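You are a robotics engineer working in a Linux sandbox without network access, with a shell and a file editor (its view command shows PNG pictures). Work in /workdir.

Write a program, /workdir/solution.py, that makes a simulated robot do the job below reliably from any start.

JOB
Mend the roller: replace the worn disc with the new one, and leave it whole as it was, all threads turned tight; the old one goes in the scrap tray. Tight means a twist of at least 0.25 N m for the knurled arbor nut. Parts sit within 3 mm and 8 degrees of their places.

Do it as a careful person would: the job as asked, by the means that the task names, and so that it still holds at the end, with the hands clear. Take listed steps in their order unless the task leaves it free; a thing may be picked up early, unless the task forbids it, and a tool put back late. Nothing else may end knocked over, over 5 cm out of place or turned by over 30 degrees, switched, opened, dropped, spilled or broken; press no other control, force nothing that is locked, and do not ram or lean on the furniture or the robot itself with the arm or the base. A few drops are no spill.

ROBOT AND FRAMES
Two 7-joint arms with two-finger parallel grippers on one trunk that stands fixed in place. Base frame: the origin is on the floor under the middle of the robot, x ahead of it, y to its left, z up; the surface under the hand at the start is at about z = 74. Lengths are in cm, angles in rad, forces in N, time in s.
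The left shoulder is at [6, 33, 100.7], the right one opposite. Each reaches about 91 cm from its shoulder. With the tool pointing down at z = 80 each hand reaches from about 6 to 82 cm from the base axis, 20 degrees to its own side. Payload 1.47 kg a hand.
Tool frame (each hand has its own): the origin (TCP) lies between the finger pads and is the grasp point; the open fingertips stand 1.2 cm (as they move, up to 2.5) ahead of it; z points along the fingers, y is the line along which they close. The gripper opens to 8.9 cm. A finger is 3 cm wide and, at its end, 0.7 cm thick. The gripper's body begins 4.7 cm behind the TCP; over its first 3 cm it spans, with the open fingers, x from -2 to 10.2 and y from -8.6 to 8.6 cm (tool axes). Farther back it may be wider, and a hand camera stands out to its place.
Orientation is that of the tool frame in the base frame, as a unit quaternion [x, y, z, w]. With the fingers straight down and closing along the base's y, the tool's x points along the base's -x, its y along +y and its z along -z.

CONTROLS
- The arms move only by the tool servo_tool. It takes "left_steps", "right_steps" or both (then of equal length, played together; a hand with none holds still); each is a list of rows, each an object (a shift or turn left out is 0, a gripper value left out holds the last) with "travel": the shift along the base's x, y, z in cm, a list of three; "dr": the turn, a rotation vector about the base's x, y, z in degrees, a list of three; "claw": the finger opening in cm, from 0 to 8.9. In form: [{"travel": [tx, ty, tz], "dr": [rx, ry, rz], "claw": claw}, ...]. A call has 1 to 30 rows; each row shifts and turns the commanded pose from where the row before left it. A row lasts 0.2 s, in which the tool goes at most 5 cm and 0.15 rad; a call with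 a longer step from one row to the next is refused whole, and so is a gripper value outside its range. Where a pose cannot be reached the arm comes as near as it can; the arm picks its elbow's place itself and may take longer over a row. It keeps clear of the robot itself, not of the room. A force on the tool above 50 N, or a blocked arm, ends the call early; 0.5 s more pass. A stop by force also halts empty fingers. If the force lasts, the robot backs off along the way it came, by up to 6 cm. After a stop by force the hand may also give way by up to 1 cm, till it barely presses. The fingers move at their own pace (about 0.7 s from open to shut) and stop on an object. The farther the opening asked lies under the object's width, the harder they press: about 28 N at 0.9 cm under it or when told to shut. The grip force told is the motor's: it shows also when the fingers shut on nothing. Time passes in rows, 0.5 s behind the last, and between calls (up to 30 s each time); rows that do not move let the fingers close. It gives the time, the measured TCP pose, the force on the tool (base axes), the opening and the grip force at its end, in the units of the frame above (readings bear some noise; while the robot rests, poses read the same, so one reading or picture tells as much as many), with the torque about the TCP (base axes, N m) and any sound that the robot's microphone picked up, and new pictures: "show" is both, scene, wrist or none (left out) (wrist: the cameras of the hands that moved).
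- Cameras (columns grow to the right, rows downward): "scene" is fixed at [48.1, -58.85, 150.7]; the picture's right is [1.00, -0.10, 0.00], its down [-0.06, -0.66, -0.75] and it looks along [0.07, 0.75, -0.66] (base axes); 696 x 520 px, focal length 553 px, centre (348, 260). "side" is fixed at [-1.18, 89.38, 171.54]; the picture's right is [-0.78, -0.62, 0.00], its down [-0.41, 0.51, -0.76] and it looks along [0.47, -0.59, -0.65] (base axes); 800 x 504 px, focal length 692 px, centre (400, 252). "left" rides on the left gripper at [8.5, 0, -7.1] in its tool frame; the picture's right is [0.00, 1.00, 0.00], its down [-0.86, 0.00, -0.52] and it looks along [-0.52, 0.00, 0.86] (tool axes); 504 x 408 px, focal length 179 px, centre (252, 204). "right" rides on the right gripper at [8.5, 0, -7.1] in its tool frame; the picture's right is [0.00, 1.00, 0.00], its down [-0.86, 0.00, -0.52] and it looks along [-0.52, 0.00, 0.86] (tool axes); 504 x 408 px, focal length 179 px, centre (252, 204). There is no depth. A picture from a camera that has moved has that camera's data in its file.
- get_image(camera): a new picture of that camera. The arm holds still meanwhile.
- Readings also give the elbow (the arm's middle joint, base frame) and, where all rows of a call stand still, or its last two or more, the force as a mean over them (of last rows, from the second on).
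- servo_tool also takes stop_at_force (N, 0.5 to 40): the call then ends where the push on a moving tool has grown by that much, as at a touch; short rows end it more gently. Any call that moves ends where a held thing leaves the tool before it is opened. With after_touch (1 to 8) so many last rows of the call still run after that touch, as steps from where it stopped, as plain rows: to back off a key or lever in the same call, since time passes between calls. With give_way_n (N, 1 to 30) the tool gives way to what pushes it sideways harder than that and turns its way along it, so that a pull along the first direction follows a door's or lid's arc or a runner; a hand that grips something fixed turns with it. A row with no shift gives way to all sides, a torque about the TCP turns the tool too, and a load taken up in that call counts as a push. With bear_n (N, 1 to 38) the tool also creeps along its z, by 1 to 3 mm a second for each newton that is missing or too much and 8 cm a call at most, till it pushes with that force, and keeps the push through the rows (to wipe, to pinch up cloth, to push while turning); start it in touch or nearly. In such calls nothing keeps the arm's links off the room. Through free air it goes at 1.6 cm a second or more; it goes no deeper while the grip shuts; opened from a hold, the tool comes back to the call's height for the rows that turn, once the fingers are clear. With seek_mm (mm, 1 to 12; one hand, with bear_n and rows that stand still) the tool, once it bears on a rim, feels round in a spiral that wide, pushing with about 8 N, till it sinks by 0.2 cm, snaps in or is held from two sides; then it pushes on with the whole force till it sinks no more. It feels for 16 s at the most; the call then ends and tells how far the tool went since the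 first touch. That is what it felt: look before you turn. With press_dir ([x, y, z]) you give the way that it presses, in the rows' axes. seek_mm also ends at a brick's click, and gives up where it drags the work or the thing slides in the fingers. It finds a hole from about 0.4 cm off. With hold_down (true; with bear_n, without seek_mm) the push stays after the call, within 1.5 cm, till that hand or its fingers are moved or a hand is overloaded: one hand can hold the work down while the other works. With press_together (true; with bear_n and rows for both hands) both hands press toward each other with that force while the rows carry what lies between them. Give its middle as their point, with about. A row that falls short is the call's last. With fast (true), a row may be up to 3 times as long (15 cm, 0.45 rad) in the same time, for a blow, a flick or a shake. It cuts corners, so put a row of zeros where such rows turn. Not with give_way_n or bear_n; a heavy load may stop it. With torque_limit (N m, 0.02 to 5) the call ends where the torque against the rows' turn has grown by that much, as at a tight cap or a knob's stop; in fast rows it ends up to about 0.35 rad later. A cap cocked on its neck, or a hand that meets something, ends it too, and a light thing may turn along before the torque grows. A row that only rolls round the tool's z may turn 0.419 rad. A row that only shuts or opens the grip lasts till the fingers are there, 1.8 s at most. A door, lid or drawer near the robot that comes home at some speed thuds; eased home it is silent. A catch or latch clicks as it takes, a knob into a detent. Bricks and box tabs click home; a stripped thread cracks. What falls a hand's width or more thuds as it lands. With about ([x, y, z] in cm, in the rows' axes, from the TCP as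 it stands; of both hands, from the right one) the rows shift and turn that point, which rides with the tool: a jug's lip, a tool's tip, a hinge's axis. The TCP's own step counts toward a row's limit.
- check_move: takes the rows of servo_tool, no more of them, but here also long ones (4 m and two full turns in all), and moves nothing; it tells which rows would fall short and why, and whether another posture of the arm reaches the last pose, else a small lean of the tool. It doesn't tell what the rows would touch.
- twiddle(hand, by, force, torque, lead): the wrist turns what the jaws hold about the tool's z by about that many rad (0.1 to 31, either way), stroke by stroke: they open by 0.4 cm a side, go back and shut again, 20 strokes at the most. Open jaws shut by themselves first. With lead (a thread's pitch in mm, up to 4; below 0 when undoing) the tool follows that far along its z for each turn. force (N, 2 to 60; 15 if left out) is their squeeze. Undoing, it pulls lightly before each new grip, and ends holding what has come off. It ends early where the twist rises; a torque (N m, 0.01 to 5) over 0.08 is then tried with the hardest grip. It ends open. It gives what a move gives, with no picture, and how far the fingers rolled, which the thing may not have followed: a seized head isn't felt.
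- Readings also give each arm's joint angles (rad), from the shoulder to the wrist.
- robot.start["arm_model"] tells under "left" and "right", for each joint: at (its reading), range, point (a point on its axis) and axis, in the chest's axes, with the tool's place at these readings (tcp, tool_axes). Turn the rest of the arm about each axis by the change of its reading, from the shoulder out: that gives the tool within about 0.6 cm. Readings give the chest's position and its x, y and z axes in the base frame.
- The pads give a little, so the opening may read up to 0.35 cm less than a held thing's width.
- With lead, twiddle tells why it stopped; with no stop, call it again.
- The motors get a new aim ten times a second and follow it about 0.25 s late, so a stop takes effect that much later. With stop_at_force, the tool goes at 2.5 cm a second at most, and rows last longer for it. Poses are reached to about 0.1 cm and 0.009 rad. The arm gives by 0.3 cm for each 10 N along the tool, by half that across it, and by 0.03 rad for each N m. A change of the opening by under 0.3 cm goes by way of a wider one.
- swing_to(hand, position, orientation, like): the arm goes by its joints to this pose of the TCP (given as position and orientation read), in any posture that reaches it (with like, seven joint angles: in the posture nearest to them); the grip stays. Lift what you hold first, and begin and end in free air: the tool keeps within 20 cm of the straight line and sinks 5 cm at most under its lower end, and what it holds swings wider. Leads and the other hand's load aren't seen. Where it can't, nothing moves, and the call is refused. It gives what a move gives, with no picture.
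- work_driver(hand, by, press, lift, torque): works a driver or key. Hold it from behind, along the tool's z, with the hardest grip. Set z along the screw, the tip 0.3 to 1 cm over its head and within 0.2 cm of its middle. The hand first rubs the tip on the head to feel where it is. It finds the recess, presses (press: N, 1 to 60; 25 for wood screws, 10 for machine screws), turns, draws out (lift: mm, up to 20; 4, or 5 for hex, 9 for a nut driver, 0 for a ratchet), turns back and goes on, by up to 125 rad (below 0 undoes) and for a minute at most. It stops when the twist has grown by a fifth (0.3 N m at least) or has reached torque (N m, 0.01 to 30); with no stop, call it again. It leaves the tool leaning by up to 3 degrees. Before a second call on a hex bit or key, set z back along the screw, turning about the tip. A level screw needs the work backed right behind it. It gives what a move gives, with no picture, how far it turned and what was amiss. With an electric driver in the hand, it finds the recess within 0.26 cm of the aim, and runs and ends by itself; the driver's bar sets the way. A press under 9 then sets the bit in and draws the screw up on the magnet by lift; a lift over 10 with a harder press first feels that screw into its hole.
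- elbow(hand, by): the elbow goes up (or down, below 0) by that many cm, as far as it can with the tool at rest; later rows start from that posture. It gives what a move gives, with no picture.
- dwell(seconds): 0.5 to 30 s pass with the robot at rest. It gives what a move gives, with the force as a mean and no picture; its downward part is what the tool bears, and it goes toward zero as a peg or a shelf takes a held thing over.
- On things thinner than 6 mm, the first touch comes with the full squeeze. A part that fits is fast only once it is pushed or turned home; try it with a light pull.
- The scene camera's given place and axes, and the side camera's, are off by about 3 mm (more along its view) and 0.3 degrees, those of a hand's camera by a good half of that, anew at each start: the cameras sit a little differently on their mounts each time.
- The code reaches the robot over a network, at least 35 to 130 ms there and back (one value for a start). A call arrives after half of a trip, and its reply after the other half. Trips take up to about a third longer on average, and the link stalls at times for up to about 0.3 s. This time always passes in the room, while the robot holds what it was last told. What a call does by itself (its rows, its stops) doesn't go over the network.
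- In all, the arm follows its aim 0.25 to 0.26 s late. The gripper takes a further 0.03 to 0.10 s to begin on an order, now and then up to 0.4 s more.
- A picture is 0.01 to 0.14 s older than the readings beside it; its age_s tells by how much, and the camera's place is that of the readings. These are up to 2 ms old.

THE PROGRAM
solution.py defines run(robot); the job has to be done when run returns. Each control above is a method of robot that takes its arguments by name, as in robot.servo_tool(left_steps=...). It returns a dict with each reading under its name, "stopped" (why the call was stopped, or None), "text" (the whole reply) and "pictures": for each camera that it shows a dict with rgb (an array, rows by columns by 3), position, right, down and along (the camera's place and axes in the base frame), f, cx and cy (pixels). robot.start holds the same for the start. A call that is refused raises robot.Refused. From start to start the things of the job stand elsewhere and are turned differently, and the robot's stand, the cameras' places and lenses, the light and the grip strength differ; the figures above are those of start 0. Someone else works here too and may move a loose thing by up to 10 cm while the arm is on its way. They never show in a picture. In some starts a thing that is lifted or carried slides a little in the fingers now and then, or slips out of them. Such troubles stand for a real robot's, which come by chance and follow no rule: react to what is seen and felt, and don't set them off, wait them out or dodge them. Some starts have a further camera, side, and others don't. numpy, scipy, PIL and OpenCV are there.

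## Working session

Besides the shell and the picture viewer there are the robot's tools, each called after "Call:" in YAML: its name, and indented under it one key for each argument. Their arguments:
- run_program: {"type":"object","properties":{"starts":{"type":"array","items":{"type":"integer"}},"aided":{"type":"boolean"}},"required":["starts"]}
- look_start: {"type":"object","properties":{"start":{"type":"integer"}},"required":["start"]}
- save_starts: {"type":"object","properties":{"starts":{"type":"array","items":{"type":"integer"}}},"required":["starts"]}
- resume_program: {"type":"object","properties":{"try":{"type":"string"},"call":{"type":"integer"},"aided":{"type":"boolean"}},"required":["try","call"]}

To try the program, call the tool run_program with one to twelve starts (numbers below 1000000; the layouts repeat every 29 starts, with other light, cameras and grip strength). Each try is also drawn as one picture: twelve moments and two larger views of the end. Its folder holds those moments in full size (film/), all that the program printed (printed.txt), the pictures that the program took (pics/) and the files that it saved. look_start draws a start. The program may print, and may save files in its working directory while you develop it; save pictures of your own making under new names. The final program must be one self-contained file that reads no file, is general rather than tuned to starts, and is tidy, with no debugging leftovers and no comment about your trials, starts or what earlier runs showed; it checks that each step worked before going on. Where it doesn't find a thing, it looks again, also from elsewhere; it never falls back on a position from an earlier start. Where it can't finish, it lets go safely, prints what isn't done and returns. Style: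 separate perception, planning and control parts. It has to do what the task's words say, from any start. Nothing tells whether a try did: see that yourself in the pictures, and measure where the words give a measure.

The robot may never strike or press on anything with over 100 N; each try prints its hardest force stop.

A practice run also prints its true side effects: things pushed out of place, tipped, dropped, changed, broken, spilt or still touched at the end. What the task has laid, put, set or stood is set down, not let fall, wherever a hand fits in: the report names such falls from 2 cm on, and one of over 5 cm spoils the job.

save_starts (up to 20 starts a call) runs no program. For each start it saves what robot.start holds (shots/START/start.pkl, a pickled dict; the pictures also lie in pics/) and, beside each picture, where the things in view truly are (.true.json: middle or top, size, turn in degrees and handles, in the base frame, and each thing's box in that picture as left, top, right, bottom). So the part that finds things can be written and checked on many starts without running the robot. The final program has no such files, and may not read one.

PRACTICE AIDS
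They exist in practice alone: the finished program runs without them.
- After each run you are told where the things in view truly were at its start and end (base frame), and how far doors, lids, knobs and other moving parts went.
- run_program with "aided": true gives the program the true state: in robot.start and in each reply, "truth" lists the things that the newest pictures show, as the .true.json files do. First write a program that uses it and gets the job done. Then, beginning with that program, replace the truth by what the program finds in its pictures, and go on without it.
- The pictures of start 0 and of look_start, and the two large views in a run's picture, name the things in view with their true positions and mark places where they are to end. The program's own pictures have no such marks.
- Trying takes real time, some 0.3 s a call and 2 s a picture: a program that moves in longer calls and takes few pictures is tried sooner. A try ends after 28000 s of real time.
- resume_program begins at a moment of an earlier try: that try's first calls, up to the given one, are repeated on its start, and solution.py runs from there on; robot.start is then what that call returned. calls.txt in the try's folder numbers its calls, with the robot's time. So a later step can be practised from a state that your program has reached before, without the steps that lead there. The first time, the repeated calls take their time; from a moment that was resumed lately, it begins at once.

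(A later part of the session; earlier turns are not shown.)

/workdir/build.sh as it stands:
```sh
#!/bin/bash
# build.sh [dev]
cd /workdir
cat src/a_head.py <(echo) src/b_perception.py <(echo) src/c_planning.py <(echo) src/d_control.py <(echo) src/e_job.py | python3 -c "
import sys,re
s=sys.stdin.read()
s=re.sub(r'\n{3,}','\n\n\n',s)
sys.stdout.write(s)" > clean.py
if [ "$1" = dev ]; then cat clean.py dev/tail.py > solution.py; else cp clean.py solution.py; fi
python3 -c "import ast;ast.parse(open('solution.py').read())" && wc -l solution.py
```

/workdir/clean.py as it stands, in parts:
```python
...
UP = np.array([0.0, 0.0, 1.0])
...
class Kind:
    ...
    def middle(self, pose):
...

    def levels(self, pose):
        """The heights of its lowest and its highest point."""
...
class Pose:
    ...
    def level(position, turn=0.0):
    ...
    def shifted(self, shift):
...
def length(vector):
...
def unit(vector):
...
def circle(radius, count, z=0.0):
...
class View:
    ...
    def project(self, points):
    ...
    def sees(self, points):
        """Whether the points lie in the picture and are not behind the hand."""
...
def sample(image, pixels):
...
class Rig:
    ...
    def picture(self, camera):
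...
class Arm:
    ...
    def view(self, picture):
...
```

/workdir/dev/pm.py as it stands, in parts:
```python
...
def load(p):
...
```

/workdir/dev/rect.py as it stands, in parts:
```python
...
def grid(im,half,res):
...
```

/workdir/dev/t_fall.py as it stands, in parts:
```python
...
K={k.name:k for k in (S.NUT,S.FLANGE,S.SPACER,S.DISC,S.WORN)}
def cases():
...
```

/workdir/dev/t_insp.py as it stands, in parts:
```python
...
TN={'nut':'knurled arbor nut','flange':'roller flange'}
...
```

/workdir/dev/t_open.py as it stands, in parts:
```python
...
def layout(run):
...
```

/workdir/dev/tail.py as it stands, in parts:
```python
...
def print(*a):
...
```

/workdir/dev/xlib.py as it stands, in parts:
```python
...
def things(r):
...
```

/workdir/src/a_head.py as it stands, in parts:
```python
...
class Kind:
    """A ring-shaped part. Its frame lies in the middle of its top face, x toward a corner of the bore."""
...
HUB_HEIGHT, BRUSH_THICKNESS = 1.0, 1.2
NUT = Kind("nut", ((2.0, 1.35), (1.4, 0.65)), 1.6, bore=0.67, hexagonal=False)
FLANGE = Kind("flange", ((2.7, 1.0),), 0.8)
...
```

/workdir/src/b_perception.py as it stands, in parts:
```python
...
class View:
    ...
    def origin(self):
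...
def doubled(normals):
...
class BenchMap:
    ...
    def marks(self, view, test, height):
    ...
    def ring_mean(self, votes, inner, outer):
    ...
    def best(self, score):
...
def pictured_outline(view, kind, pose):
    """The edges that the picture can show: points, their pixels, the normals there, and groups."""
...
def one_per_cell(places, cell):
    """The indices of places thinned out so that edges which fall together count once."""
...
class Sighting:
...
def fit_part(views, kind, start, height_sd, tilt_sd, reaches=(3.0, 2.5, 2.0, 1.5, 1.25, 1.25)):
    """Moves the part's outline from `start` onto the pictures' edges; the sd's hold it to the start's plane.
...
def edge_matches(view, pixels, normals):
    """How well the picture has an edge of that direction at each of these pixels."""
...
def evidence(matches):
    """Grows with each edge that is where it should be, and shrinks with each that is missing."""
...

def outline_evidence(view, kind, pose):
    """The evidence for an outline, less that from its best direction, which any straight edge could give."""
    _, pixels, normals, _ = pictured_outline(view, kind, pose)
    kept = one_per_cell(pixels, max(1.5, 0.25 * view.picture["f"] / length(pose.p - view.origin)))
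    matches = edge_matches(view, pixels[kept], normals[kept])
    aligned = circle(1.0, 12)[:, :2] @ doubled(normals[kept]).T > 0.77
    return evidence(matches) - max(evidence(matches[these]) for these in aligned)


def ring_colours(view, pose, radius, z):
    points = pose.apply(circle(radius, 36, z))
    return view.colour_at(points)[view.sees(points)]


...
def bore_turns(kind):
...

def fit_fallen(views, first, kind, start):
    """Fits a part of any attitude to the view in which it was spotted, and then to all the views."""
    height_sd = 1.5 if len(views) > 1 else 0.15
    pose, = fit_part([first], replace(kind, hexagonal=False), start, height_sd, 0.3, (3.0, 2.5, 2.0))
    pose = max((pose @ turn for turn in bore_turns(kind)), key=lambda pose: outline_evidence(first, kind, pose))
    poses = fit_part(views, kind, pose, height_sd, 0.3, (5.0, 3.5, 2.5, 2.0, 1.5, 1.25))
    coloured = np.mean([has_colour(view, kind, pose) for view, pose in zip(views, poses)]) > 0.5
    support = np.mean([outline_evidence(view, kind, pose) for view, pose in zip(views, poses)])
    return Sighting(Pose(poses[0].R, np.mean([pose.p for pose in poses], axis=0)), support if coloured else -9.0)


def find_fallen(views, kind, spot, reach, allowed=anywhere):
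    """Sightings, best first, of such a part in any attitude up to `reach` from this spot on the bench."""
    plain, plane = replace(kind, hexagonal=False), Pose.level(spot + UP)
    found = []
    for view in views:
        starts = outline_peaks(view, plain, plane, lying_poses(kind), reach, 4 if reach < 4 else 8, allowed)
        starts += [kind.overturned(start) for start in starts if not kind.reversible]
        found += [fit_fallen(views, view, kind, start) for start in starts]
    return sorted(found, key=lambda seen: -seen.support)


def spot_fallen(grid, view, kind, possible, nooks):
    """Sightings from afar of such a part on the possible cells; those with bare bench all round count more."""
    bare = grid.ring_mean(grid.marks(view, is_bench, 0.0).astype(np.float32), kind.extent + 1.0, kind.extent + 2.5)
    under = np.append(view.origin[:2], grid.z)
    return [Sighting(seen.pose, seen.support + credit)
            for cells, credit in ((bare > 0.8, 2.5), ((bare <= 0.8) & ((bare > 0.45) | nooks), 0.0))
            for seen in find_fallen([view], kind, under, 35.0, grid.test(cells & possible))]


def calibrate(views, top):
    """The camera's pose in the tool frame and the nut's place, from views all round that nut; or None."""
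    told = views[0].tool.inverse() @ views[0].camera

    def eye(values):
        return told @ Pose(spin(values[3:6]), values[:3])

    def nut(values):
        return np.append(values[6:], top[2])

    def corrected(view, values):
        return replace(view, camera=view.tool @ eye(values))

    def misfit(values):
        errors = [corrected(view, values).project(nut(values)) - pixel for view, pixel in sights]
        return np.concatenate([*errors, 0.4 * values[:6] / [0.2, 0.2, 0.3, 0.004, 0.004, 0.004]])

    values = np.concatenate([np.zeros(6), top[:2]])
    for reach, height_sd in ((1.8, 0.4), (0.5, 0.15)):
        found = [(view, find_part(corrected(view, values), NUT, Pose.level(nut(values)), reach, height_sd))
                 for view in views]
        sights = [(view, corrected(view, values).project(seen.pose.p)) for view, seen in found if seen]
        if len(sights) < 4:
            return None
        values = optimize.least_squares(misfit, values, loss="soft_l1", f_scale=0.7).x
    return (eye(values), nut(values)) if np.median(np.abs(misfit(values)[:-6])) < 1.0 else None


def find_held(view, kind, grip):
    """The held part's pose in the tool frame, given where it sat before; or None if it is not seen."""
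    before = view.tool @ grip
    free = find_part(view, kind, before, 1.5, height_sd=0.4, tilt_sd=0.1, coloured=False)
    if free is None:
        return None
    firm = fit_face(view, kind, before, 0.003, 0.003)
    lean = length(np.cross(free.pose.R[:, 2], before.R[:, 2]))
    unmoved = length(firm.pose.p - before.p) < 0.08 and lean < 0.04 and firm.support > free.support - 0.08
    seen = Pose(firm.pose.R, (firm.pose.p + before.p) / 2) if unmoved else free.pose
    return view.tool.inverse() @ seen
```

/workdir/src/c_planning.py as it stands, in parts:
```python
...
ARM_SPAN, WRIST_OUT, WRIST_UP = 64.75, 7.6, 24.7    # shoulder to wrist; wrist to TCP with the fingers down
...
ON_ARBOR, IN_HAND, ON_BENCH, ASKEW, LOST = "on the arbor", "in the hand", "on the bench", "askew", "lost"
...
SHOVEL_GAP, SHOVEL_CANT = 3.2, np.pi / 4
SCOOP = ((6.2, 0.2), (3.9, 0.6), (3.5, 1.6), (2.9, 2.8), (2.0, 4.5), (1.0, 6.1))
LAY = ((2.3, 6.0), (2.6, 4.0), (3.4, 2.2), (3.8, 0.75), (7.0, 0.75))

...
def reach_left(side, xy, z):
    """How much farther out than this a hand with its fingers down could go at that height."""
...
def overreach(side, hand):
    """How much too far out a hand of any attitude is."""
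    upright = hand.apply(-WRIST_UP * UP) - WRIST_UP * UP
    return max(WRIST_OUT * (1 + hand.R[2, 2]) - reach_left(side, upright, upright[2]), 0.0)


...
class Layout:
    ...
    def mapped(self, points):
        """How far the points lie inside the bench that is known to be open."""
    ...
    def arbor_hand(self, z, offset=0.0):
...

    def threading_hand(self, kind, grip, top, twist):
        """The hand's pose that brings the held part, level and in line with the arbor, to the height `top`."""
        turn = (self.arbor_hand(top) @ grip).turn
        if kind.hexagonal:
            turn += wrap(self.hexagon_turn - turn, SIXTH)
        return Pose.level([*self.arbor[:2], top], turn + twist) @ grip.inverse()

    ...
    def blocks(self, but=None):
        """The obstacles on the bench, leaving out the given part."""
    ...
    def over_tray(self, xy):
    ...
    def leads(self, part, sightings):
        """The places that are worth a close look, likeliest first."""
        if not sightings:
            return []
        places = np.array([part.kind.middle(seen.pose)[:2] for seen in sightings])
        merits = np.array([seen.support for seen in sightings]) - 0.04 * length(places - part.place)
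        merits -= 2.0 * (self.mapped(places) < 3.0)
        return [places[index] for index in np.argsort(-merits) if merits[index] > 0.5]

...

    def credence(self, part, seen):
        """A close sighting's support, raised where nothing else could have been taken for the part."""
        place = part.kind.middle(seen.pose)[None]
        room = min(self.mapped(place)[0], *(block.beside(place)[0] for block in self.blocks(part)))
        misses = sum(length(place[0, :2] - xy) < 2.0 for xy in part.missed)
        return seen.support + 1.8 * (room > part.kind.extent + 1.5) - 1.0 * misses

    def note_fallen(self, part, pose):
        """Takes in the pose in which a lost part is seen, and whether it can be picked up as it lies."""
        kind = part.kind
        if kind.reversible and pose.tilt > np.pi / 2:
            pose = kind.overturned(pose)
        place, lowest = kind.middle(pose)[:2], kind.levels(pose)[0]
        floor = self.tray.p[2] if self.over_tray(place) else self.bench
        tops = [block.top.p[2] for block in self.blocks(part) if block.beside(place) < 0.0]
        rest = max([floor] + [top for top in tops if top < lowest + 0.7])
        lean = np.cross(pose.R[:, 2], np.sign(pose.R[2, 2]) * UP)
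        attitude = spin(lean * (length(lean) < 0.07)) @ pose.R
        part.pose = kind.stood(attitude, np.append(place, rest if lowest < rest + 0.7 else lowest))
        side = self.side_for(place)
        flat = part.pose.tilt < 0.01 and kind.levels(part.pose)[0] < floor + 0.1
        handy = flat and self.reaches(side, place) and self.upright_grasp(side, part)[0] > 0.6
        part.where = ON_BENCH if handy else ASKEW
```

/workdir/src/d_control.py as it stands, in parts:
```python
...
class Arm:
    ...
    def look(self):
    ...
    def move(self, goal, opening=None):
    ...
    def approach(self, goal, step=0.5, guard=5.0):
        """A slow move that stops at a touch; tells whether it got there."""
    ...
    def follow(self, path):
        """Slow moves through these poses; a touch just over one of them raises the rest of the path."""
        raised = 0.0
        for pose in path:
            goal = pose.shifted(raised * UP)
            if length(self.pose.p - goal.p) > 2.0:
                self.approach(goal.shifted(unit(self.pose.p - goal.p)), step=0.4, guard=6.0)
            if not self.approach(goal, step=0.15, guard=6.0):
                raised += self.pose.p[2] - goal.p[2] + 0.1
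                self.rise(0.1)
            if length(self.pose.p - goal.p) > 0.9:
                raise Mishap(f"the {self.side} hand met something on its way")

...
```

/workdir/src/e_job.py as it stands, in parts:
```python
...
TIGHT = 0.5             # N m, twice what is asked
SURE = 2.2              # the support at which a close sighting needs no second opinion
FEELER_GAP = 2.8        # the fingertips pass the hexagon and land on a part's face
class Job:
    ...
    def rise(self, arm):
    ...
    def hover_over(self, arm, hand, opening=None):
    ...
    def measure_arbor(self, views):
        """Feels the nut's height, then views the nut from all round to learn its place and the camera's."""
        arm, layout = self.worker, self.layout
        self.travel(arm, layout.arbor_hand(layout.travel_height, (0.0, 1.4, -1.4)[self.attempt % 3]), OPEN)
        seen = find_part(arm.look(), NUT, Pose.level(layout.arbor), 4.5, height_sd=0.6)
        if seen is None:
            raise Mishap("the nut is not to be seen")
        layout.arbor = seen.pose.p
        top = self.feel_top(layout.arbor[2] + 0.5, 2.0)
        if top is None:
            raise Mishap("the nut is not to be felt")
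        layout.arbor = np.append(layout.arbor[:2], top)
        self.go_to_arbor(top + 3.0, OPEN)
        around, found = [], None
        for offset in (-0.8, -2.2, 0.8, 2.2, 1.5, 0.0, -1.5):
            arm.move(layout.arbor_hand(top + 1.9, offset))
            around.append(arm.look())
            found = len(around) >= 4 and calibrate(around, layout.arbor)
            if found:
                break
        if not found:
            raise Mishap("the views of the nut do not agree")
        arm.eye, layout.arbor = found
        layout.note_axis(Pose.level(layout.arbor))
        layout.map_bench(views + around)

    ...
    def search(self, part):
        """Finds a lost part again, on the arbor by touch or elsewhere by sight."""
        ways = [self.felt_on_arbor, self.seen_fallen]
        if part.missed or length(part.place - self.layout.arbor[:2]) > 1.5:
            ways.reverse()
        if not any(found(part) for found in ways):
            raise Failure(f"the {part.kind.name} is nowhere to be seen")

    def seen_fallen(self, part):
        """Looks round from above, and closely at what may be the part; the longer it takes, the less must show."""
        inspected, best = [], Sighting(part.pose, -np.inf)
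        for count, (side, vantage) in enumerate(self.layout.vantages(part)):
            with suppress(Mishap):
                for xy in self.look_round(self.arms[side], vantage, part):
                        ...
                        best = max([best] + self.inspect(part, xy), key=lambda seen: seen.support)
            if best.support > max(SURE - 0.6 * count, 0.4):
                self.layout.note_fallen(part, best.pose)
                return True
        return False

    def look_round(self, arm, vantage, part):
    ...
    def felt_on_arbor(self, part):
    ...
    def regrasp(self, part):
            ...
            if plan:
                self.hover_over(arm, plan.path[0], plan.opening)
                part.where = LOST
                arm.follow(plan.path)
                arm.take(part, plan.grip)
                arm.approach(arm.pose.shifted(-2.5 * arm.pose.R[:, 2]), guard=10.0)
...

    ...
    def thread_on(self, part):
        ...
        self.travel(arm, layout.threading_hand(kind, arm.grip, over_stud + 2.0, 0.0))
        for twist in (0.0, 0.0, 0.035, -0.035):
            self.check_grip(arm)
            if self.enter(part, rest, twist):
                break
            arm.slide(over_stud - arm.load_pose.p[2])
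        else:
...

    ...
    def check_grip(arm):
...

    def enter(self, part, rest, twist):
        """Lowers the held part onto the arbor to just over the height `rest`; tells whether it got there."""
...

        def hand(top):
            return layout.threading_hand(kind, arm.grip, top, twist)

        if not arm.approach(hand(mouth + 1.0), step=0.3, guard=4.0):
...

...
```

```bash
cd /workdir && for s in 14 2 5 9; do echo == $s; grep -B3 '## \(touched\|under\|lift\|shut\|up\|hang\|swung\|rim\|loose\|open\|lower\|done\)' runs/017_start$s/log.txt | grep -v 'image\|^--\|dwell' | cut -c1-135; done
```

```text
== 14
#73 t147 r 14r [-0.05, -0.1, -1.3] g4.0 -> p[30.88, -13.97, 77.3] h40.8 lean[26.4, -30.7] F[1.2, 0.4, -0.6] gap3.16 q7 0.6 STOP stopped
touch -0.10338044355196985
   ## touched ([35.3, -19.1, 75.1], 180, [74.0, 76.2]) q [-0.7, -0.6, 1.9, 2.7, -0.2, 0.6, 0.6] T [0.01 0.04 0.01]
   ## under ([35.6, -19.4, 75.1], 179, [73.9, 76.3]) q [-0.7, -0.6, 1.8, 2.7, -0.2, 0.6, 0.5] T [0.   0.02 0.  ]
   ## lift ([35.8, -19.7, 75.4], 172, [73.3, 77.4]) q [-0.7, -0.6, 1.8, 2.7, -0.2, 0.6, 0.5] T [ 0.05 -0.06  0.01]
   ## lift ([36.1, -20.0, 75.7], 161, [72.4, 79.0]) q [-0.6, -0.6, 1.7, 2.7, -0.2, 0.6, 0.5] T [-0.01  0.01 -0.01]
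   ## lift ([36.5, -20.5, 76.4], 150, [72.0, 80.9]) q [-0.5, -0.6, 1.6, 2.7, -0.2, 0.7, 0.5] T [-0.01  0.04  0.02]
   ## lift ([37.1, -21.1, 77.0], 141, [71.9, 82.2]) q [-0.5, -0.6, 1.5, 2.7, -0.2, 0.7, 0.4] T [0.03 0.01 0.  ]
   ## shut ([37.4, -21.5, 77.4], 136, [71.8, 83.0]) q [-0.5, -0.6, 1.5, 2.7, -0.2, 0.7, 0.4] T [-0.1  -0.11 -0.02]
#100 t172 r 12r [0.0, 0.0, 6.0] g10.0 -> p[34.24, -17.83, 88.98] h40.9 lean[26.6, -30.5] F[0.2, 0.0, -1.9] gap0.99 q7 0.3  
   ## up ([37.3, -21.4, 83.4], 134, [77.7, 89.1]) q [-0.2, -0.7, 1.2, 2.7, -0.2, 0.8, 0.3] T [ 0.05  0.06 -0.02]
   ## hanging ([35.0, -18.7, 81.6], 89, [74.8, 88.5]) q [0.0, -0.4, 0.4, 2.7, 0.2, 0.9, -0.4] T [-0.02  0.01 -0.01]
#106 t178 r 9r [1.86, -2.15, -2.73] g- -> p[37.16, -21.32, 86.28] h41.0 lean[-26.6, 30.6] F[0.0, 1.3, -1.4] gap0.99 q7 -1.0  
   ## swung ([33.6, -17.1, 81.5], 45, [75.9, 87.1]) q [-0.1, 0.1, 0.1, 2.3, 0.6, 1.3, -1.0] T [-0.14 -0.08 -0.02]
#108 t184 r 30r [0.06, -0.01, -4.48] g4.0 -> p[37.19, -21.32, 82.9] h40.8 lean[-26.6, 30.8] F[-0.7, -0.8, -1.7] gap0.99 q7 -1.1 STOP st
   ## rim down ([33.5, -17.0, 78.3], 44, [72.7, 83.8]) q [-0.1, 0.2, 0.1, 2.3, 0.6, 1.3, -1.1] T [-0.07  0.02 -0.01]
#110 t185 r 1r [0.0, 0.0, 0.0] claw 2.0 g- -> p[37.21, -21.33, 82.91] h40.8 lean[-26.6, 30.8] F[-0.5, -0.1, -0.4] gap2.03 q7 -1.1  
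   ## loose ([33.7, -17.2, 78.1], 41, [72.8, 83.4]) q [-0.1, 0.2, 0.1, 2.3, 0.6, 1.3, -1.1] T [-0.03 -0.04  0.02]
#112 t186 r 1r [0.0, 0.0, 0.0] claw 3.2 g- -> p[37.11, -21.23, 82.95] h40.8 lean[-26.6, 30.8] F[0.5, 0.3, -0.4] gap3.22 q7 -1.1  
   ## open ([34.1, -17.8, 75.1], 0, [74.0, 76.3]) q [-0.1, 0.2, 0.1, 2.3, 0.6, 1.3, -1.1] T [-0.02  0.    0.03]
#114 t188 r 11r [0.31, -0.32, -2.05] g6.0 -> p[37.26, -21.46, 82.12] h40.8 lean[-26.6, 30.8] F[0.0, 0.3, 0.4] gap3.22 q7 -1.1 STOP stop
   ## lower ([34.1, -17.9, 75.1], 0, [74.0, 76.2]) q [-0.1, 0.2, 0.1, 2.3, 0.6, 1.2, -1.1] T [-0.01 -0.01  0.02]
#116 t189 r 16r [0.69, -0.69, -3.02] g6.0 -> p[37.34, -21.57, 81.84] h40.6 lean[-26.2, 30.5] F[-0.8, -0.6, -0.3] gap3.22 q7 -1.1 STOP s
   ## lower ([34.1, -17.9, 75.1], 0, [74.0, 76.2]) q [-0.1, 0.2, 0.1, 2.3, 0.6, 1.2, -1.1] T [ 0.04 -0.03 -0.02]
#118 t191 r 22r [0.87, -0.89, -4.19] g6.0 -> p[37.32, -21.59, 81.64] h40.8 lean[-26.0, 30.6] F[-0.8, 0.4, 0.8] gap3.22 q7 -1.1 STOP sto
   ## lower ([34.1, -17.9, 75.1], 0, [74.0, 76.2]) q [-0.1, 0.2, 0.1, 2.3, 0.6, 1.2, -1.1] T [-0.03 -0.07 -0.02]
#120 t192 r 30r [2.98, -3.29, -3.99] g6.0 -> p[37.38, -21.59, 81.73] h40.7 lean[-26.0, 30.5] F[-3.0, 0.0, 1.2] gap3.22 q7 -1.1 STOP sto
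#121 t194 r 10r [0.0, 0.0, 5.0] g10.0 -> p[37.45, -21.65, 86.71] h40.9 lean[-26.3, 30.6] F[0.1, -0.3, 0.3] gap3.22 q7 -1.0  
   ## done ([34.1, -17.9, 75.1], 0, [74.0, 76.2]) q [-0.1, 0.1, 0.1, 2.3, 0.6, 1.3, -1.0] T [-0.05  0.   -0.01]
== 2
#75 t158 l 14r [0.11, -0.05, -1.31] g4.0 -> p[35.88, 4.03, 77.32] h-50.7 lean[31.5, 25.5] F[-0.9, -0.7, 0.6] gap3.23 q7 0.9 STOP stoppe
touch -0.08338044355197383
   ## touched ([41.2, 8.3, 75.1], 180, [74.0, 76.2]) q [1.4, 0.4, -0.3, 2.3, -0.9, 0.9, 0.9] T [-0.01 -0.01  0.  ]
   ## under ([41.5, 8.5, 75.1], 180, [74.0, 76.2]) q [1.4, 0.4, -0.3, 2.3, -0.9, 0.9, 0.9] T [ 0.04 -0.01  0.02]
   ## lift ([41.8, 8.7, 75.4], 172, [73.3, 77.5]) q [1.4, 0.3, -0.3, 2.3, -0.9, 0.9, 0.9] T [ 0.01 -0.02  0.01]
   ## lift ([42.2, 9.1, 75.6], 163, [72.5, 78.7]) q [1.4, 0.3, -0.3, 2.3, -0.9, 0.9, 0.9] T [-0.05  0.03  0.  ]
   ## lift ([42.8, 9.5, 76.3], 151, [72.1, 80.6]) q [1.3, 0.3, -0.4, 2.4, -0.9, 0.9, 0.8] T [ 0.    0.03 -0.03]
   ## lift ([43.3, 9.9, 77.0], 142, [72.0, 81.9]) q [1.3, 0.2, -0.4, 2.4, -0.9, 0.9, 0.8] T [-0.01 -0.02 -0.01]
   ## shut ([43.7, 10.2, 77.3], 137, [72.0, 82.7]) q [1.3, 0.2, -0.4, 2.4, -0.9, 0.9, 0.8] T [ 0.04 -0.04  0.  ]
#102 t185 l 12r [0.0, 0.0, 6.0] g10.0 -> p[39.93, 7.24, 88.97] h-50.7 lean[31.4, 25.3] F[0.5, 0.6, -2.2] gap0.98 q7 0.7  
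   ## up ([43.7, 10.2, 83.4], 136, [78.1, 88.8]) q [1.3, 0.1, -0.3, 2.3, -0.9, 1.1, 0.7] T [-0.09  0.07 -0.01]
   ## hanging ([40.8, 7.9, 81.6], 91, [74.9, 88.3]) q [1.2, -0.0, -0.5, 2.3, -0.0, 0.9, -0.3] T [0.01 0.01 0.  ]
#108 t192 l 9r [2.32, 1.92, -2.71] g- -> p[43.49, 10.33, 86.12] h-50.4 lean[-31.4, -25.9] F[-0.7, 0.6, -2.3] gap0.98 q7 -1.1  
   ## swung ([39.3, 6.9, 81.2], 48, [75.4, 86.9]) q [0.8, 0.5, -0.6, 1.9, 0.8, 1.5, -1.1] T [ 0.01 -0.07 -0.01]
#110 t197 l 30r [-0.01, -0.14, -4.47] g4.0 -> p[43.5, 10.34, 83.23] h-50.5 lean[-31.4, -25.9] F[0.2, 0.6, -3.0] gap0.98 q7 -1.1 STOP st
   ## rim down ([39.3, 6.8, 78.4], 46, [72.8, 84.0]) q [0.8, 0.5, -0.6, 1.9, 0.8, 1.5, -1.1] T [ 0.04 -0.06  0.01]
#112 t198 l 1r [0.0, 0.0, 0.0] claw 2.0 g- -> p[43.5, 10.35, 83.22] h-50.4 lean[-31.1, -25.8] F[-0.4, 0.2, -1.2] gap1.96 q7 -1.1  
   ## loose ([39.4, 7.0, 78.2], 44, [72.8, 83.6]) q [0.8, 0.5, -0.6, 1.9, 0.8, 1.5, -1.1] T [ 0.01 -0.07 -0.01]
#114 t200 l 1r [0.0, 0.0, 0.0] claw 3.2 g- -> p[43.5, 10.36, 83.2] h-50.4 lean[-31.1, -25.8] F[0.8, -0.2, -0.5] gap3.19 q7 -1.1  
   ## open ([39.6, 7.1, 78.0], 40, [72.9, 83.2]) q [0.8, 0.5, -0.6, 1.9, 0.8, 1.5, -1.1] T [0.01 0.03 0.  ]
#116 t203 l 12r [0.2, -0.0, -2.3] g6.0 -> p[43.75, 10.25, 81.04] h-50.4 lean[-31.1, -25.8] F[-0.9, -0.2, 0.3] gap3.16 q7 -1.1  
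   ## lower ([39.1, 8.1, 75.1], 0, [74.0, 76.2]) q [0.7, 0.6, -0.6, 1.9, 0.9, 1.5, -1.2] T [ 0.01  0.04 -0.02]
#118 t206 l 11r [0.57, 0.62, -1.94] g6.0 -> p[44.21, 11.0, 78.95] h-50.5 lean[-31.4, -25.9] F[0.2, -0.2, 0.1] gap3.16 q7 -1.2  
   ## lower ([39.1, 8.1, 75.1], 0, [74.0, 76.2]) q [0.7, 0.6, -0.6, 1.9, 0.9, 1.5, -1.2] T [0.03 0.01 0.04]
#120 t208 l 7r [0.42, 0.12, -1.3] g6.0 -> p[44.74, 11.12, 77.7] h-50.9 lean[-31.4, -25.6] F[0.1, 0.0, 0.2] gap3.16 q7 -1.2  
   ## lower ([39.1, 8.1, 75.1], 0, [74.0, 76.2]) q [0.7, 0.7, -0.5, 1.9, 0.9, 1.4, -1.2] T [ 0.   -0.04 -0.01]
#122 t212 l 16r [2.36, 2.03, -0.05] g6.0 -> p[46.53, 12.72, 77.58] h-51.0 lean[-31.2, -25.5] F[-3.1, -0.3, -0.3] gap3.16 q7 -1.2 STOP s
#123 t213 l 10r [0.0, 0.0, 5.0] g10.0 -> p[46.22, 12.63, 78.3] h-51.0 lean[-32.9, -24.5] F[-0.7, -2.0, -1.8] gap3.16 q7 -1.2 STOP stopp
   ## done ([39.1, 8.1, 75.1], 0, [74.0, 76.2]) q [0.6, 0.7, -0.5, 1.8, 0.8, 1.5, -1.2] T [ 0.07  0.13 -0.12]
== 5
#31 t74 l 16r [-0.14, -0.06, -1.51] g4.0 -> p[34.79, 1.33, 77.31] h-54.6 lean[33.0, 23.6] F[0.5, 0.3, 1.7] gap3.20 q7 1.0 STOP stopped 
touch -0.09338044355196473
   ## touched ([40.4, 5.3, 75.1], 180, [74.0, 76.2]) q [0.8, 0.4, 0.4, 2.2, -1.1, 1.1, 1.0] T [-0.02  0.    0.04]
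   ## under ([40.7, 5.4, 75.1], 180, [74.0, 76.2]) q [0.8, 0.4, 0.3, 2.3, -1.1, 1.1, 1.0] T [-0.02 -0.01 -0.03]
   ## lift ([40.9, 5.5, 75.4], 171, [73.2, 77.5]) q [0.8, 0.4, 0.3, 2.3, -1.1, 1.1, 1.0] T [-0.04 -0.01 -0.02]
   ## lift ([41.4, 5.8, 75.7], 161, [72.4, 79.0]) q [0.8, 0.3, 0.3, 2.3, -1.1, 1.1, 1.0] T [-0.03  0.    0.02]
   ## lift ([41.8, 6.1, 76.4], 149, [71.8, 80.9]) q [0.7, 0.3, 0.3, 2.3, -1.1, 1.1, 0.9] T [-0.04 -0.01 -0.02]
   ## lift ([42.4, 6.6, 77.1], 140, [71.6, 82.5]) q [0.7, 0.2, 0.3, 2.3, -1.1, 1.0, 0.9] T [-0.01 -0.02 -0.01]
   ## shut ([42.8, 6.9, 77.4], 134, [71.6, 83.2]) q [0.7, 0.2, 0.3, 2.3, -1.1, 1.1, 0.8] T [-0.05  0.03  0.01]
#58 t100 l 12r [0.0, 0.0, 6.0] g10.0 -> p[39.14, 4.44, 88.87] h-54.6 lean[32.9, 23.8] F[0.4, 1.1, -2.4] gap0.99 q7 0.7  
   ## up ([42.9, 6.9, 83.5], 134, [77.7, 89.3]) q [0.7, 0.1, 0.4, 2.3, -0.9, 1.1, 0.7] T [-0.07  0.11 -0.03]
   ## hanging ([39.9, 4.7, 82.0], 89, [75.0, 89.1]) q [0.5, 0.0, 0.2, 2.3, 0.0, 0.9, -0.3] T [-0.02 -0.01  0.  ]
#64 t107 l 9r [2.49, 1.67, -2.83] g- -> p[42.93, 6.92, 86.16] h-54.1 lean[-32.6, -23.6] F[0.2, -0.5, -1.6] gap0.99 q7 -0.9  
   ## swung ([38.7, 3.6, 81.6], 45, [75.8, 87.4]) q [0.2, 0.4, 0.1, 1.9, 0.6, 1.4, -0.9] T [ 0.06 -0.11  0.01]
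#66 t113 l 30r [-0.12, 0.09, -4.38] g4.0 -> p[42.86, 6.97, 82.63] h-54.3 lean[-32.9, -23.7] F[-0.6, -0.6, -1.1] gap0.99 q7 -0.9 STOP st
   ## rim down ([38.6, 3.6, 78.2], 44, [72.5, 83.9]) q [0.2, 0.5, 0.1, 1.9, 0.6, 1.3, -0.9] T [ 0.08 -0.09  0.01]
#68 t114 l 1r [0.0, 0.0, 0.0] claw 2.0 g- -> p[42.91, 6.97, 82.65] h-54.2 lean[-32.9, -23.7] F[0.5, 0.3, -0.6] gap1.98 q7 -0.9  
   ## loose ([38.8, 3.7, 78.0], 41, [72.5, 83.5]) q [0.2, 0.5, 0.1, 1.9, 0.6, 1.3, -0.9] T [-0.02 -0.06  0.01]
#70 t115 l 1r [0.0, 0.0, 0.0] claw 3.2 g- -> p[42.86, 6.97, 82.6] h-54.2 lean[-32.9, -23.7] F[-0.4, 0.2, -0.7] gap3.18 q7 -0.9  
   ## open ([39.0, 3.8, 77.8], 38, [72.6, 83.0]) q [0.2, 0.5, 0.1, 1.9, 0.6, 1.3, -0.9] T [-0.04  0.02  0.02]
#72 t118 l 9r [0.17, 0.22, -1.7] g6.0 -> p[43.02, 7.17, 80.92] h-54.6 lean[-33.1, -23.4] F[0.6, 0.8, 1.0] gap3.18 q7 -1.0  
   ## lower ([38.8, 3.7, 75.1], 0, [74.0, 76.2]) q [0.2, 0.5, 0.1, 1.9, 0.6, 1.3, -1.0] T [0.03 0.01 0.01]
#74 t120 l 10r [0.66, 0.48, -1.82] g6.0 -> p[43.72, 7.65, 79.11] h-54.3 lean[-32.9, -23.7] F[-0.1, 0.3, 0.7] gap3.18 q7 -1.0  
   ## lower ([38.8, 3.7, 75.1], 0, [74.0, 76.2]) q [0.2, 0.6, 0.1, 1.9, 0.6, 1.3, -1.0] T [0.02 0.02 0.03]
#76 t122 l 8r [0.29, 0.24, -1.46] g6.0 -> p[43.84, 7.79, 78.45] h-54.1 lean[-32.6, -23.8] F[0.0, 0.3, 0.7] gap3.18 q7 -1.0 STOP stopped
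   ## lower ([38.8, 3.7, 75.1], 0, [74.0, 76.2]) q [0.2, 0.6, 0.1, 1.9, 0.6, 1.3, -1.0] T [ 0.02 -0.23  0.06]
#78 t124 l 18r [2.77, 1.96, -0.8] g6.0 -> p[44.03, 7.84, 78.45] h-54.0 lean[-32.3, -23.8] F[-2.3, -1.0, 1.4] gap3.18 q7 -1.0 STOP stopp
#79 t126 l 10r [0.0, 0.0, 5.0] g10.0 -> p[44.08, 7.82, 83.41] h-54.5 lean[-32.9, -23.4] F[1.0, -0.1, 0.5] gap3.18 q7 -0.9  
   ## done ([38.8, 3.7, 75.1], 0, [74.0, 76.2]) q [0.2, 0.5, 0.1, 1.9, 0.6, 1.3, -0.9] T [ 0.02 -0.01 -0.01]
== 9
```

```bash
cd /workdir && cat dev/far2.txt; export OMP_NUM_THREADS=1 OPENBLAS_NUM_THREADS=1 && cat > dev/t_iso.py <<'EOF'
import sys,pickle,numpy as np
sys.path[:0]=['.','dev']
from pm import load
import clean as S
from clean import *
from t_reg import view
from t_insp import K,TN
import t_fall
np.set_printoptions(precision=2,suppress=True,linewidth=220)
def ring(vs,k,m):
    out=[]
    for v in vs:
        pts=m+circle(k.extent+1.3,96)@v.camera.R.T
        ok=v.sees(pts); e=length(sample(v.edges,v.project(pts)))[ok]
        out.append(e.max() if len(e) else 1)
    return np.array(out)
for d in t_fall.cases():
    if d['kind']=='nut' or 60<d['truth']['tilt']<120:
        vs=[view(S,load('%s/p%03d'%(d['dir'],n))) for n in d['shots'][1:]]
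        print('true',d['dir'],d['kind'],d['truth']['tilt'],ring(vs,K[d['kind']],np.array(d['truth']['centre'])))
R=pickle.load(open('dev/insp1.pkl','rb')); J=[]
for name,xy,ps,t,f in R:
    k=K[name]; ds=[load(p) for p in ps]; vs=[view(S,d) for d in ds]
    ts=[t for d in ds for t in d['truth'] if t['name']==TN.get(name,name)]
    for Rm,p,s in f:
        q=Pose(Rm,p); m=k.middle(q)
        if s>-2 and min([length(m-t['centre']) for t in ts],default=99)>3:
            r=ring(vs,k,m); J.append((np.median(r),name,ps[0],m,s,r))
J.sort(key=lambda j:j[0])
for j in J[:25]: print(*j)
print(len(J))
EOF
python3 dev/t_iso.py
```

```text
 018_start0/p112 flange tilt 180 ra 14 dist 37 good 2.35 bad [((2.4), [-30.0, 0.0]), ((2.3), [21.0, -6.0])]
 018_start0/p270 spacer tilt 90 ra 7 dist 32 good 0.09 bad [((2.4), [-31.0, 6.0]), ((2.3), [-32.0, 14.0])]
 018_start5/p072 nut tilt 90 ra 15 dist 32 good 2.24 bad [((2.2), [-6.0, -16.0]), ((2.1), [-13.0, 11.0])]
 018_start5/p142 disc tilt 0 ra 34 dist 48 good 2.29 bad [((3.8), [-23.0, -22.0]), ((2.4), [-18.0, -22.0])]
UNSEEN 018_start8/p043 nut tilt 90 ra 50 dist 39 good -9.00 bad [((2.2), [5.0, 18.0]), ((2.2), [6.0, 20.0])]
 018_start9/p330 worn disc tilt 8 ra 16 dist 30 good -9.00 bad [((-0.0), [-18.0, -15.0]), (-6.5, [-31.0, -18.0])]
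nut good [2.63 4.55 5.32 6.37] bad [2.22 2.26 2.52 3.35]
flange good [4.49 4.76 4.95 5.71] bad [2.34 2.37 2.54 3.72]
spacer good [2.45 4.59 5.46 6.14] bad [-0.1   0.02  2.36  2.4 ]
disc good [2.98 4.1  5.22 6.05] bad [-6.5  -6.5   2.33  3.78]
worn disc good [3.42 4.32 6.5  7.18] bad [-6.5  -0.19 -0.02  0.06]
true runs/018_start0 nut 180 [0.53 0.85 0.2 ]
true runs/018_start0 nut 180 [0.45 0.81 0.51]
true runs/018_start0 spacer 90 [0.92 0.85 0.94]
true runs/018_start10 nut 0 [0.58 0.71 0.54]
true runs/018_start10 nut 0 [0.64 0.61 0.55]
true runs/018_start10 nut 129 [0.99 0.99 0.98]
true runs/018_start10 spacer 90 [0.93 0.93 0.92]
true runs/018_start11 nut 180 [0.43 0.35 0.42]
true runs/018_start11 nut 0 [0.3  0.57 0.24]
true runs/018_start11 nut 0 [0.34 0.54 0.26]
true runs/018_start15 nut 0 [0.39 0.65 0.24]
true runs/018_start15 nut 180 [0.59 0.72 0.41]
true runs/018_start15 nut 180 [0.14 0.69 0.39]
true runs/018_start2 nut 180 [0.38 0.36 0.27]
true runs/018_start2 nut 0 [0.45 0.41 0.27]
true runs/018_start3 nut 90 [0.33 0.34 0.49]
true runs/018_start5 nut 0 [0.55 0.4  0.2 ]
true runs/018_start5 nut 90 [0.21 0.85 0.25]
true runs/018_start8 nut 90 [0.23 0.44 0.99]
0.315354 nut runs/020_start14/p520 [ 12.56 -30.45  74.22] -0.4739219710320411 [0.22 0.98 0.32]
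0.31815597 nut runs/020_start14/p520 [ 13.07 -30.72  74.79] -0.42182543143964074 [0.14 0.99 0.32]
0.42544755 disc runs/020_start5/p508 [61.68 30.17 77.52] -0.2023213806519868 [0.43 0.42 0.96]
0.5129264 disc runs/020_start5/p555 [60.75 28.2  77.97] 0.2631200191292174 [0.92 0.51 0.17]
0.59389246 nut runs/020_start9/p110 [ 54.01 -33.84  74.56] -1.3144441364948742 [0.59 0.8  0.58]
0.68070537 nut runs/020_start9/p110 [ 53.95 -34.08  74.92] -1.2532615327332994 [0.61 0.81 0.68]
0.720348 disc runs/020_start2/p190 [62.38 32.07 78.3 ] 0.2790523522903438 [0.54 0.92 0.72]
0.723351 disc runs/020_start4/p228 [55.92 46.2  78.74] 0.13822842575551478 [0.6  0.94 0.72]
0.7247263 disc runs/020_start5/p555 [60.14 29.99 79.44] -0.000532623032024282 [0.72 0.72 0.83]
0.7252953 disc runs/020_start16/p396 [69.52 22.57 78.98] -1.0561040055335655 [0.73 0.72 0.84]
0.7305775 disc runs/020_start5/p264 [60.54 26.61 78.34] -0.4811767644746301 [0.92 0.73 0.16]
0.73262405 disc runs/020_start5/p570 [59.2  28.45 78.08] 0.07318907955417342 [0.82 0.73 0.25]
0.74397576 disc runs/020_start4/p228 [55.9  46.25 78.76] -0.41074197302430343 [0.56 0.95 0.74]
0.7480794 disc runs/020_start5/p570 [59.46 27.55 79.71] 0.0031032832422111614 [0.95 0.75 0.14]
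0.76200503 disc runs/020_start5/p508 [60.44 27.54 78.77] -0.8087816133924579 [0.96 0.76 0.14]
0.77433497 disc runs/019_start11/p152 [54.28 33.32 78.69] -0.17199398056206602 [0.68 0.94 0.77]
0.7763908 disc runs/020_start5/p212 [59.38 27.27 78.32] -0.08375895818798601 [0.93 0.78 0.23]
0.78527105 disc runs/020_start5/p590 [59.72 28.04 79.38] -0.12832365323332096 [0.9  0.79 0.23]
0.7951738 disc runs/020_start5/p602 [59.54 29.79 79.33] -0.14351709003591515 [0.9  0.69 0.8 ]
0.79636407 disc runs/020_start16/p441 [69.73 22.64 79.42] -0.9816429995162147 [0.81 0.79 0.8 ]
0.8110812 disc runs/020_start17/p088 [40.61  6.43 78.04] -0.7219919272699679 [0.91 0.53 0.81]
0.8131443 disc runs/020_start5/p451 [59.14 29.1  79.28] -0.06895077798404033 [0.84 0.81 0.71]
0.81603307 disc runs/020_start5/p570 [59.79 27.47 78.7 ] -0.4974033446982033 [0.95 0.82 0.17]
0.81721884 disc runs/020_start5/p602 [59.55 29.73 79.  ] 0.4832813555016773 [0.91 0.69 0.82]
0.8181085 disc runs/020_start16/p364 [68.53 23.75 78.39] -0.555557077717601 [0.89 0.65 0.82]
1467
```

```bash
cd /workdir && export OMP_NUM_THREADS=1 OPENBLAS_NUM_THREADS=1 && python3 - <<'EOF'
p='src/b_perception.py'; s=open(p).read()
a=s.index('def outline_evidence'); b=s.index('def ring_colours')
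s=s[:a]+'''def stands_alone(view, kind, pose):
    """Whether the picture has no clear edge close round the part."""
    ring = kind.middle(pose) + circle(kind.extent + 1.3, 96) @ view.camera.R.T
    return length(sample(view.edges, view.project(ring)))[view.sees(ring)].max(initial=0.0) < 0.55


def outline_evidence(view, kind, pose, alone):
    """The evidence for an outline; amid other edges its best direction is left out, as any line could give that."""
    _, pixels, normals, _ = pictured_outline(view, kind, pose)
    kept = one_per_cell(pixels, max(1.5, 0.25 * view.picture["f"] / length(pose.p - view.origin)))
    matches = edge_matches(view, pixels[kept], normals[kept])
    aligned = circle(1.0, 12)[:, :2] @ doubled(normals[kept]).T > 0.77
    return evidence(matches) + (0.7 if alone else -max(evidence(matches[these]) for these in aligned))


'''+s[b:]
a=s.index('def fit_fallen'); b=s.index('def find_fallen')
s=s[:a]+'''def fit_fallen(views, first, kind, start):
    """Fits a part of any attitude to the view in which it was spotted, and then to all the views."""
    height_sd = 1.5 if len(views) > 1 else 0.15
    pose, = fit_part([first], replace(kind, hexagonal=False), start, height_sd, 0.3, (3.0, 2.5, 2.0))
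    pose = max((pose @ turn for turn in bore_turns(kind)), key=lambda pose: outline_evidence(first, kind, pose, True))
    poses = fit_part(views, kind, pose, height_sd, 0.3, (5.0, 3.5, 2.5, 2.0, 1.5, 1.25))
    coloured, alone = (np.mean([test(view, kind, pose) for view, pose in zip(views, poses)]) > 0.5
                       for test in (has_colour, stands_alone))
    support = np.mean([outline_evidence(view, kind, pose, alone) for view, pose in zip(views, poses)])
    return Sighting(Pose(poses[0].R, np.mean([pose.p for pose in poses], axis=0)), support if coloured else -9.0)


'''+s[b:]
a=s.index('def spot_fallen'); b=s.index('def calibrate')
s=s[:a]+'''def spot_fallen(grid, view, kind, possible, nooks):
    """Sightings from afar of such a part on the possible cells, both on the bare bench and next to things."""
    bare = grid.ring_mean(grid.marks(view, is_bench, 0.0).astype(np.float32), kind.extent + 1.0, kind.extent + 2.5)
    under = np.append(view.origin[:2], grid.z)
    return [seen for cells in (bare > 0.8, (bare <= 0.8) & ((bare > 0.45) | nooks))
            for seen in find_fallen([view], kind, under, 35.0, grid.test(cells & possible))]


'''+s[b:]
a=s.index('def calibrate'); b=s.index('def find_held')
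c=s[a:b]
c=c.replace('from views all round that nut; or None','from views round and beside it; or None').replace('0.4 * values[:6]','0.3 * values[:6]').replace('((1.8, 0.4), (0.5, 0.15))','((1.8, 0.4), (0.5, 0.15), (0.5, 0.1))').replace('if len(sights) < 4:','if len(sights) < len(views) - 1:')
s=s[:a]+c+s[b:]
open(p,'w').write(s)
EOF
./build.sh && (python3 dev/t_far.py > dev/far3.txt 2>&1 &) ; sleep 3; echo ok
```

```text
1911 solution.py
ok
```

```bash
cd /workdir && python3 - <<'EOF'
def edit(p,*pairs):
    s=open(p).read()
    for a,b in pairs:
        assert s.count(a)==1,(p,a,s.count(a))
        s=s.replace(a,b)
    open(p,'w').write(s)
edit('src/c_planning.py',
('''SCOOP = ((6.2, 0.2), (3.9, 0.6), (3.5, 1.6), (2.9, 2.8), (2.0, 4.5), (1.0, 6.1))
LAY = ((2.3, 6.0), (2.6, 4.0), (3.4, 2.2), (3.8, 0.75), (7.0, 0.75))''',
'''SCOOP = ((6.2, 0.2), (3.9, 0.2), (3.5, 1.2), (2.9, 2.4), (2.0, 4.1), (1.0, 5.7))
LAY = ((2.3, 6.0), (2.3, 4.0), (3.2, 2.2), (6.5, 2.2))'''),
('''    return max(WRIST_OUT * (1 + hand.R[2, 2]) - reach_left(side, upright, upright[2]), 0.0)''',
'''    needed = WRIST_OUT * (1 + hand.R[2, 2]) + 3.0 * length(hand.R[:2, 2])
    return max(needed - reach_left(side, upright, upright[2]), 0.0)'''),
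('''    def threading_hand(self''','''    def calibration_poses(self, attempt):
        """Poses just over the nut: two beside it, which tell the camera's distance, and four round its axis."""
        spread = 1.0 - 0.2 * (attempt % 3)
        beside = [self.arbor_hand(self.arbor[2] + 2.2) @ Pose.level([-4.0, y / spread, 0.0]) for y in (4.0, -4.0)]
        return beside + [self.arbor_hand(self.arbor[2] + 1.9, spread * offset) for offset in (-0.8, -2.2, 0.8, 2.2)]

    def threading_hand(self'''),
('''        merits = np.array([seen.support for seen in sightings]) - 0.04 * length(places - part.place)
        merits -= 2.0 * (self.mapped(places) < 3.0)
        return [places[index] for index in np.argsort(-merits) if merits[index] > 0.5]''',
'''        merits = np.array([seen.support for seen in sightings]) - 0.02 * length(places - part.place)
        merits -= 0.5 * (self.mapped(places) < 3.0)
        return [places[index] for index in np.argsort(-merits) if merits[index] > -0.2]'''),
('''    def credence(self, part, seen):
        """A close sighting's support, raised where nothing else could have been taken for the part."""
        place = part.kind.middle(seen.pose)[None]
        room = min(self.mapped(place)[0], *(block.beside(place)[0] for block in self.blocks(part)))
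        misses = sum(length(place[0, :2] - xy) < 2.0 for xy in part.missed)
        return seen.support + 1.8 * (room > part.kind.extent + 1.5) - 1.0 * misses
''','''    def floor_at(self, xy):
        return self.tray.p[2] if self.over_tray(xy) else self.bench

    def rest_height(self, part, pose):
        """The height of what the part would lie on in this pose."""
        place, lowest = part.kind.middle(pose)[:2], part.kind.levels(pose)[0]
        tops = [block.top.p[2] for block in self.blocks(part) if block.beside(place) < 0.0]
        return max([self.floor_at(place)] + [top for top in tops if top < lowest + 0.7])

    def credence(self, part, seen):
        """A close sighting's support, less where the part would not rest or the fingers have found nothing."""
        afloat = abs(part.kind.levels(seen.pose)[0] - self.rest_height(part, seen.pose)) > 0.7
        misses = sum(length(part.kind.middle(seen.pose)[:2] - xy) < 2.0 for xy in part.missed)
        return seen.support - 0.6 * afloat - 0.3 * misses
'''),
('''        place, lowest = kind.middle(pose)[:2], kind.levels(pose)[0]
        floor = self.tray.p[2] if self.over_tray(place) else self.bench
        tops = [block.top.p[2] for block in self.blocks(part) if block.beside(place) < 0.0]
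        rest = max([floor] + [top for top in tops if top < lowest + 0.7])
''','''        place, lowest, rest = kind.middle(pose)[:2], kind.levels(pose)[0], self.rest_height(part, pose)
'''),
("kind.levels(part.pose)[0] < floor + 0.1","kind.levels(part.pose)[0] < self.floor_at(place) + 0.1"),
)
edit('src/d_control.py',
('''        """Slow moves through these poses; a touch just over one of them raises the rest of the path."""
        raised = 0.0
        for pose in path:
            goal = pose.shifted(raised * UP)
            if length(self.pose.p - goal.p) > 2.0:
                self.approach(goal.shifted(unit(self.pose.p - goal.p)), step=0.4, guard=6.0)
            if not self.approach(goal, step=0.15, guard=6.0):
                raised += self.pose.p[2] - goal.p[2] + 0.1
                self.rise(0.1)
''','''        """Slow moves through these poses; a touch on the way raises the rest of the path just clear of it."""
        raised = 0.0
        for pose in path:
            goal = pose.shifted(raised * UP)
            if length(self.pose.p - goal.p) > 3.0:
                self.approach(goal.shifted(unit(self.pose.p - goal.p)), step=0.4, guard=6.0)
            if not self.approach(goal, step=0.15, guard=6.0):
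                raised += max(self.pose.p[2] - goal.p[2], 0.0) + 0.1
                self.approach(pose.shifted(raised * UP), step=0.15, guard=6.0)
'''))
edit('src/e_job.py',
('SURE = 2.2              #','SURE = 1.5              #'),
('''        around, found = [], None
        for offset in (-0.8, -2.2, 0.8, 2.2, 1.5, 0.0, -1.5):
            arm.move(layout.arbor_hand(top + 1.9, offset))
            around.append(arm.look())
            found = len(around) >= 4 and calibrate(around, layout.arbor)
            if found:
                break
        if not found:
''','''        around = []
        for pose in layout.calibration_poses(self.attempt):
            arm.move(pose)
            around.append(arm.look())
        found = calibrate(around, layout.arbor)
        if found is None:
'''),
('''        ways = [self.felt_on_arbor, self.seen_fallen]
        if part.missed or length(part.place - self.layout.arbor[:2]) > 1.5:
            ways.reverse()
        if not any(found(part) for found in ways):
''','''        if not (self.felt_on_arbor(part) or self.seen_fallen(part)):
'''),
('''            if best.support > max(SURE - 0.6 * count, 0.4):
                self.layout.note_fallen(part, best.pose)
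                return True
        return False
''','''            if best.support > max(SURE - 0.4 * count, 0.6):
                break
        if best.support > 0.0:
            self.layout.note_fallen(part, best.pose)
        return best.support > 0.0
'''),
('''                self.hover_over(arm, plan.path[0], plan.opening)
                part.where = LOST
''','''                part.where = LOST
                self.hover_over(arm, plan.path[0], plan.opening)
'''),
('''        for twist in (0.0, 0.0, 0.035, -0.035):
            self.check_grip(arm)
            if self.enter(part, rest, twist):
''','''        for twist, shift in ((0.0, 0.0), (0.0, 0.0), (0.035, 0.0), (-0.035, 0.0), (0.0, 0.15), (0.0, -0.15)):
            self.check_grip(arm)
            if self.enter(part, rest, twist, shift):
'''),
('def enter(self, part, rest, twist):','def enter(self, part, rest, twist, shift):'),
('''            return layout.threading_hand(kind, arm.grip, top, twist)
''','''            return layout.threading_hand(kind, arm.grip, top, twist) @ Pose.level([shift, 0.0, 0.0])
'''),
)
EOF
grep -n "hover_over(arm, plan.path" -B6 -A6 src/e_job.py
```

```text
312-        layout = self.layout
313-        for arm in sorted(self.arms.values(), key=lambda arm: arm.side != layout.side_for(part.place)):
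314-            self.make_way(arm)
315-            plan = arm.first_feasible(layout.regrasps(arm.side, part, self.attempt)[:30])
316-            if plan:
317-                part.where = LOST
318:                self.hover_over(arm, plan.path[0], plan.opening)
319-                arm.follow(plan.path)
320-                arm.take(part, plan.grip)
321-                arm.approach(arm.pose.shifted(-2.5 * arm.pose.R[:, 2]), guard=10.0)
322-                return
323-        part.where = LOST
324-        part.missed.append(part.place)
```

```bash
cd /workdir && python3 - <<'EOF'
def edit(p,*pairs):
    s=open(p).read()
    for a,b in pairs:
        assert s.count(a)==1,(p,a,s.count(a))
        s=s.replace(a,b)
    open(p,'w').write(s)
edit('src/e_job.py',('''                part.where = LOST
                self.hover_over(arm, plan.path[0], plan.opening)
''','''                try:
                    self.hover_over(arm, plan.path[0], plan.opening)
                finally:
                    part.where = LOST
'''))
edit('src/a_head.py',('NUT = Kind("nut", ((2.0, 1.35)','NUT = Kind("nut", ((2.02, 1.35)'))
EOF
cat > dev/edit.py <<'EOF'
def edit(p,*pairs):
    s=open(p).read()
    for a,b in pairs:
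        assert s.count(a)==1,(p,a,s.count(a))
        s=s.replace(a,b)
    open(p,'w').write(s)
EOF
./build.sh dev && python3 dev/lint.py; cat dev/far3.txt
```

```text
2015 solution.py
unused globals ['run']
unused members []
unknown members ['CELL']
```

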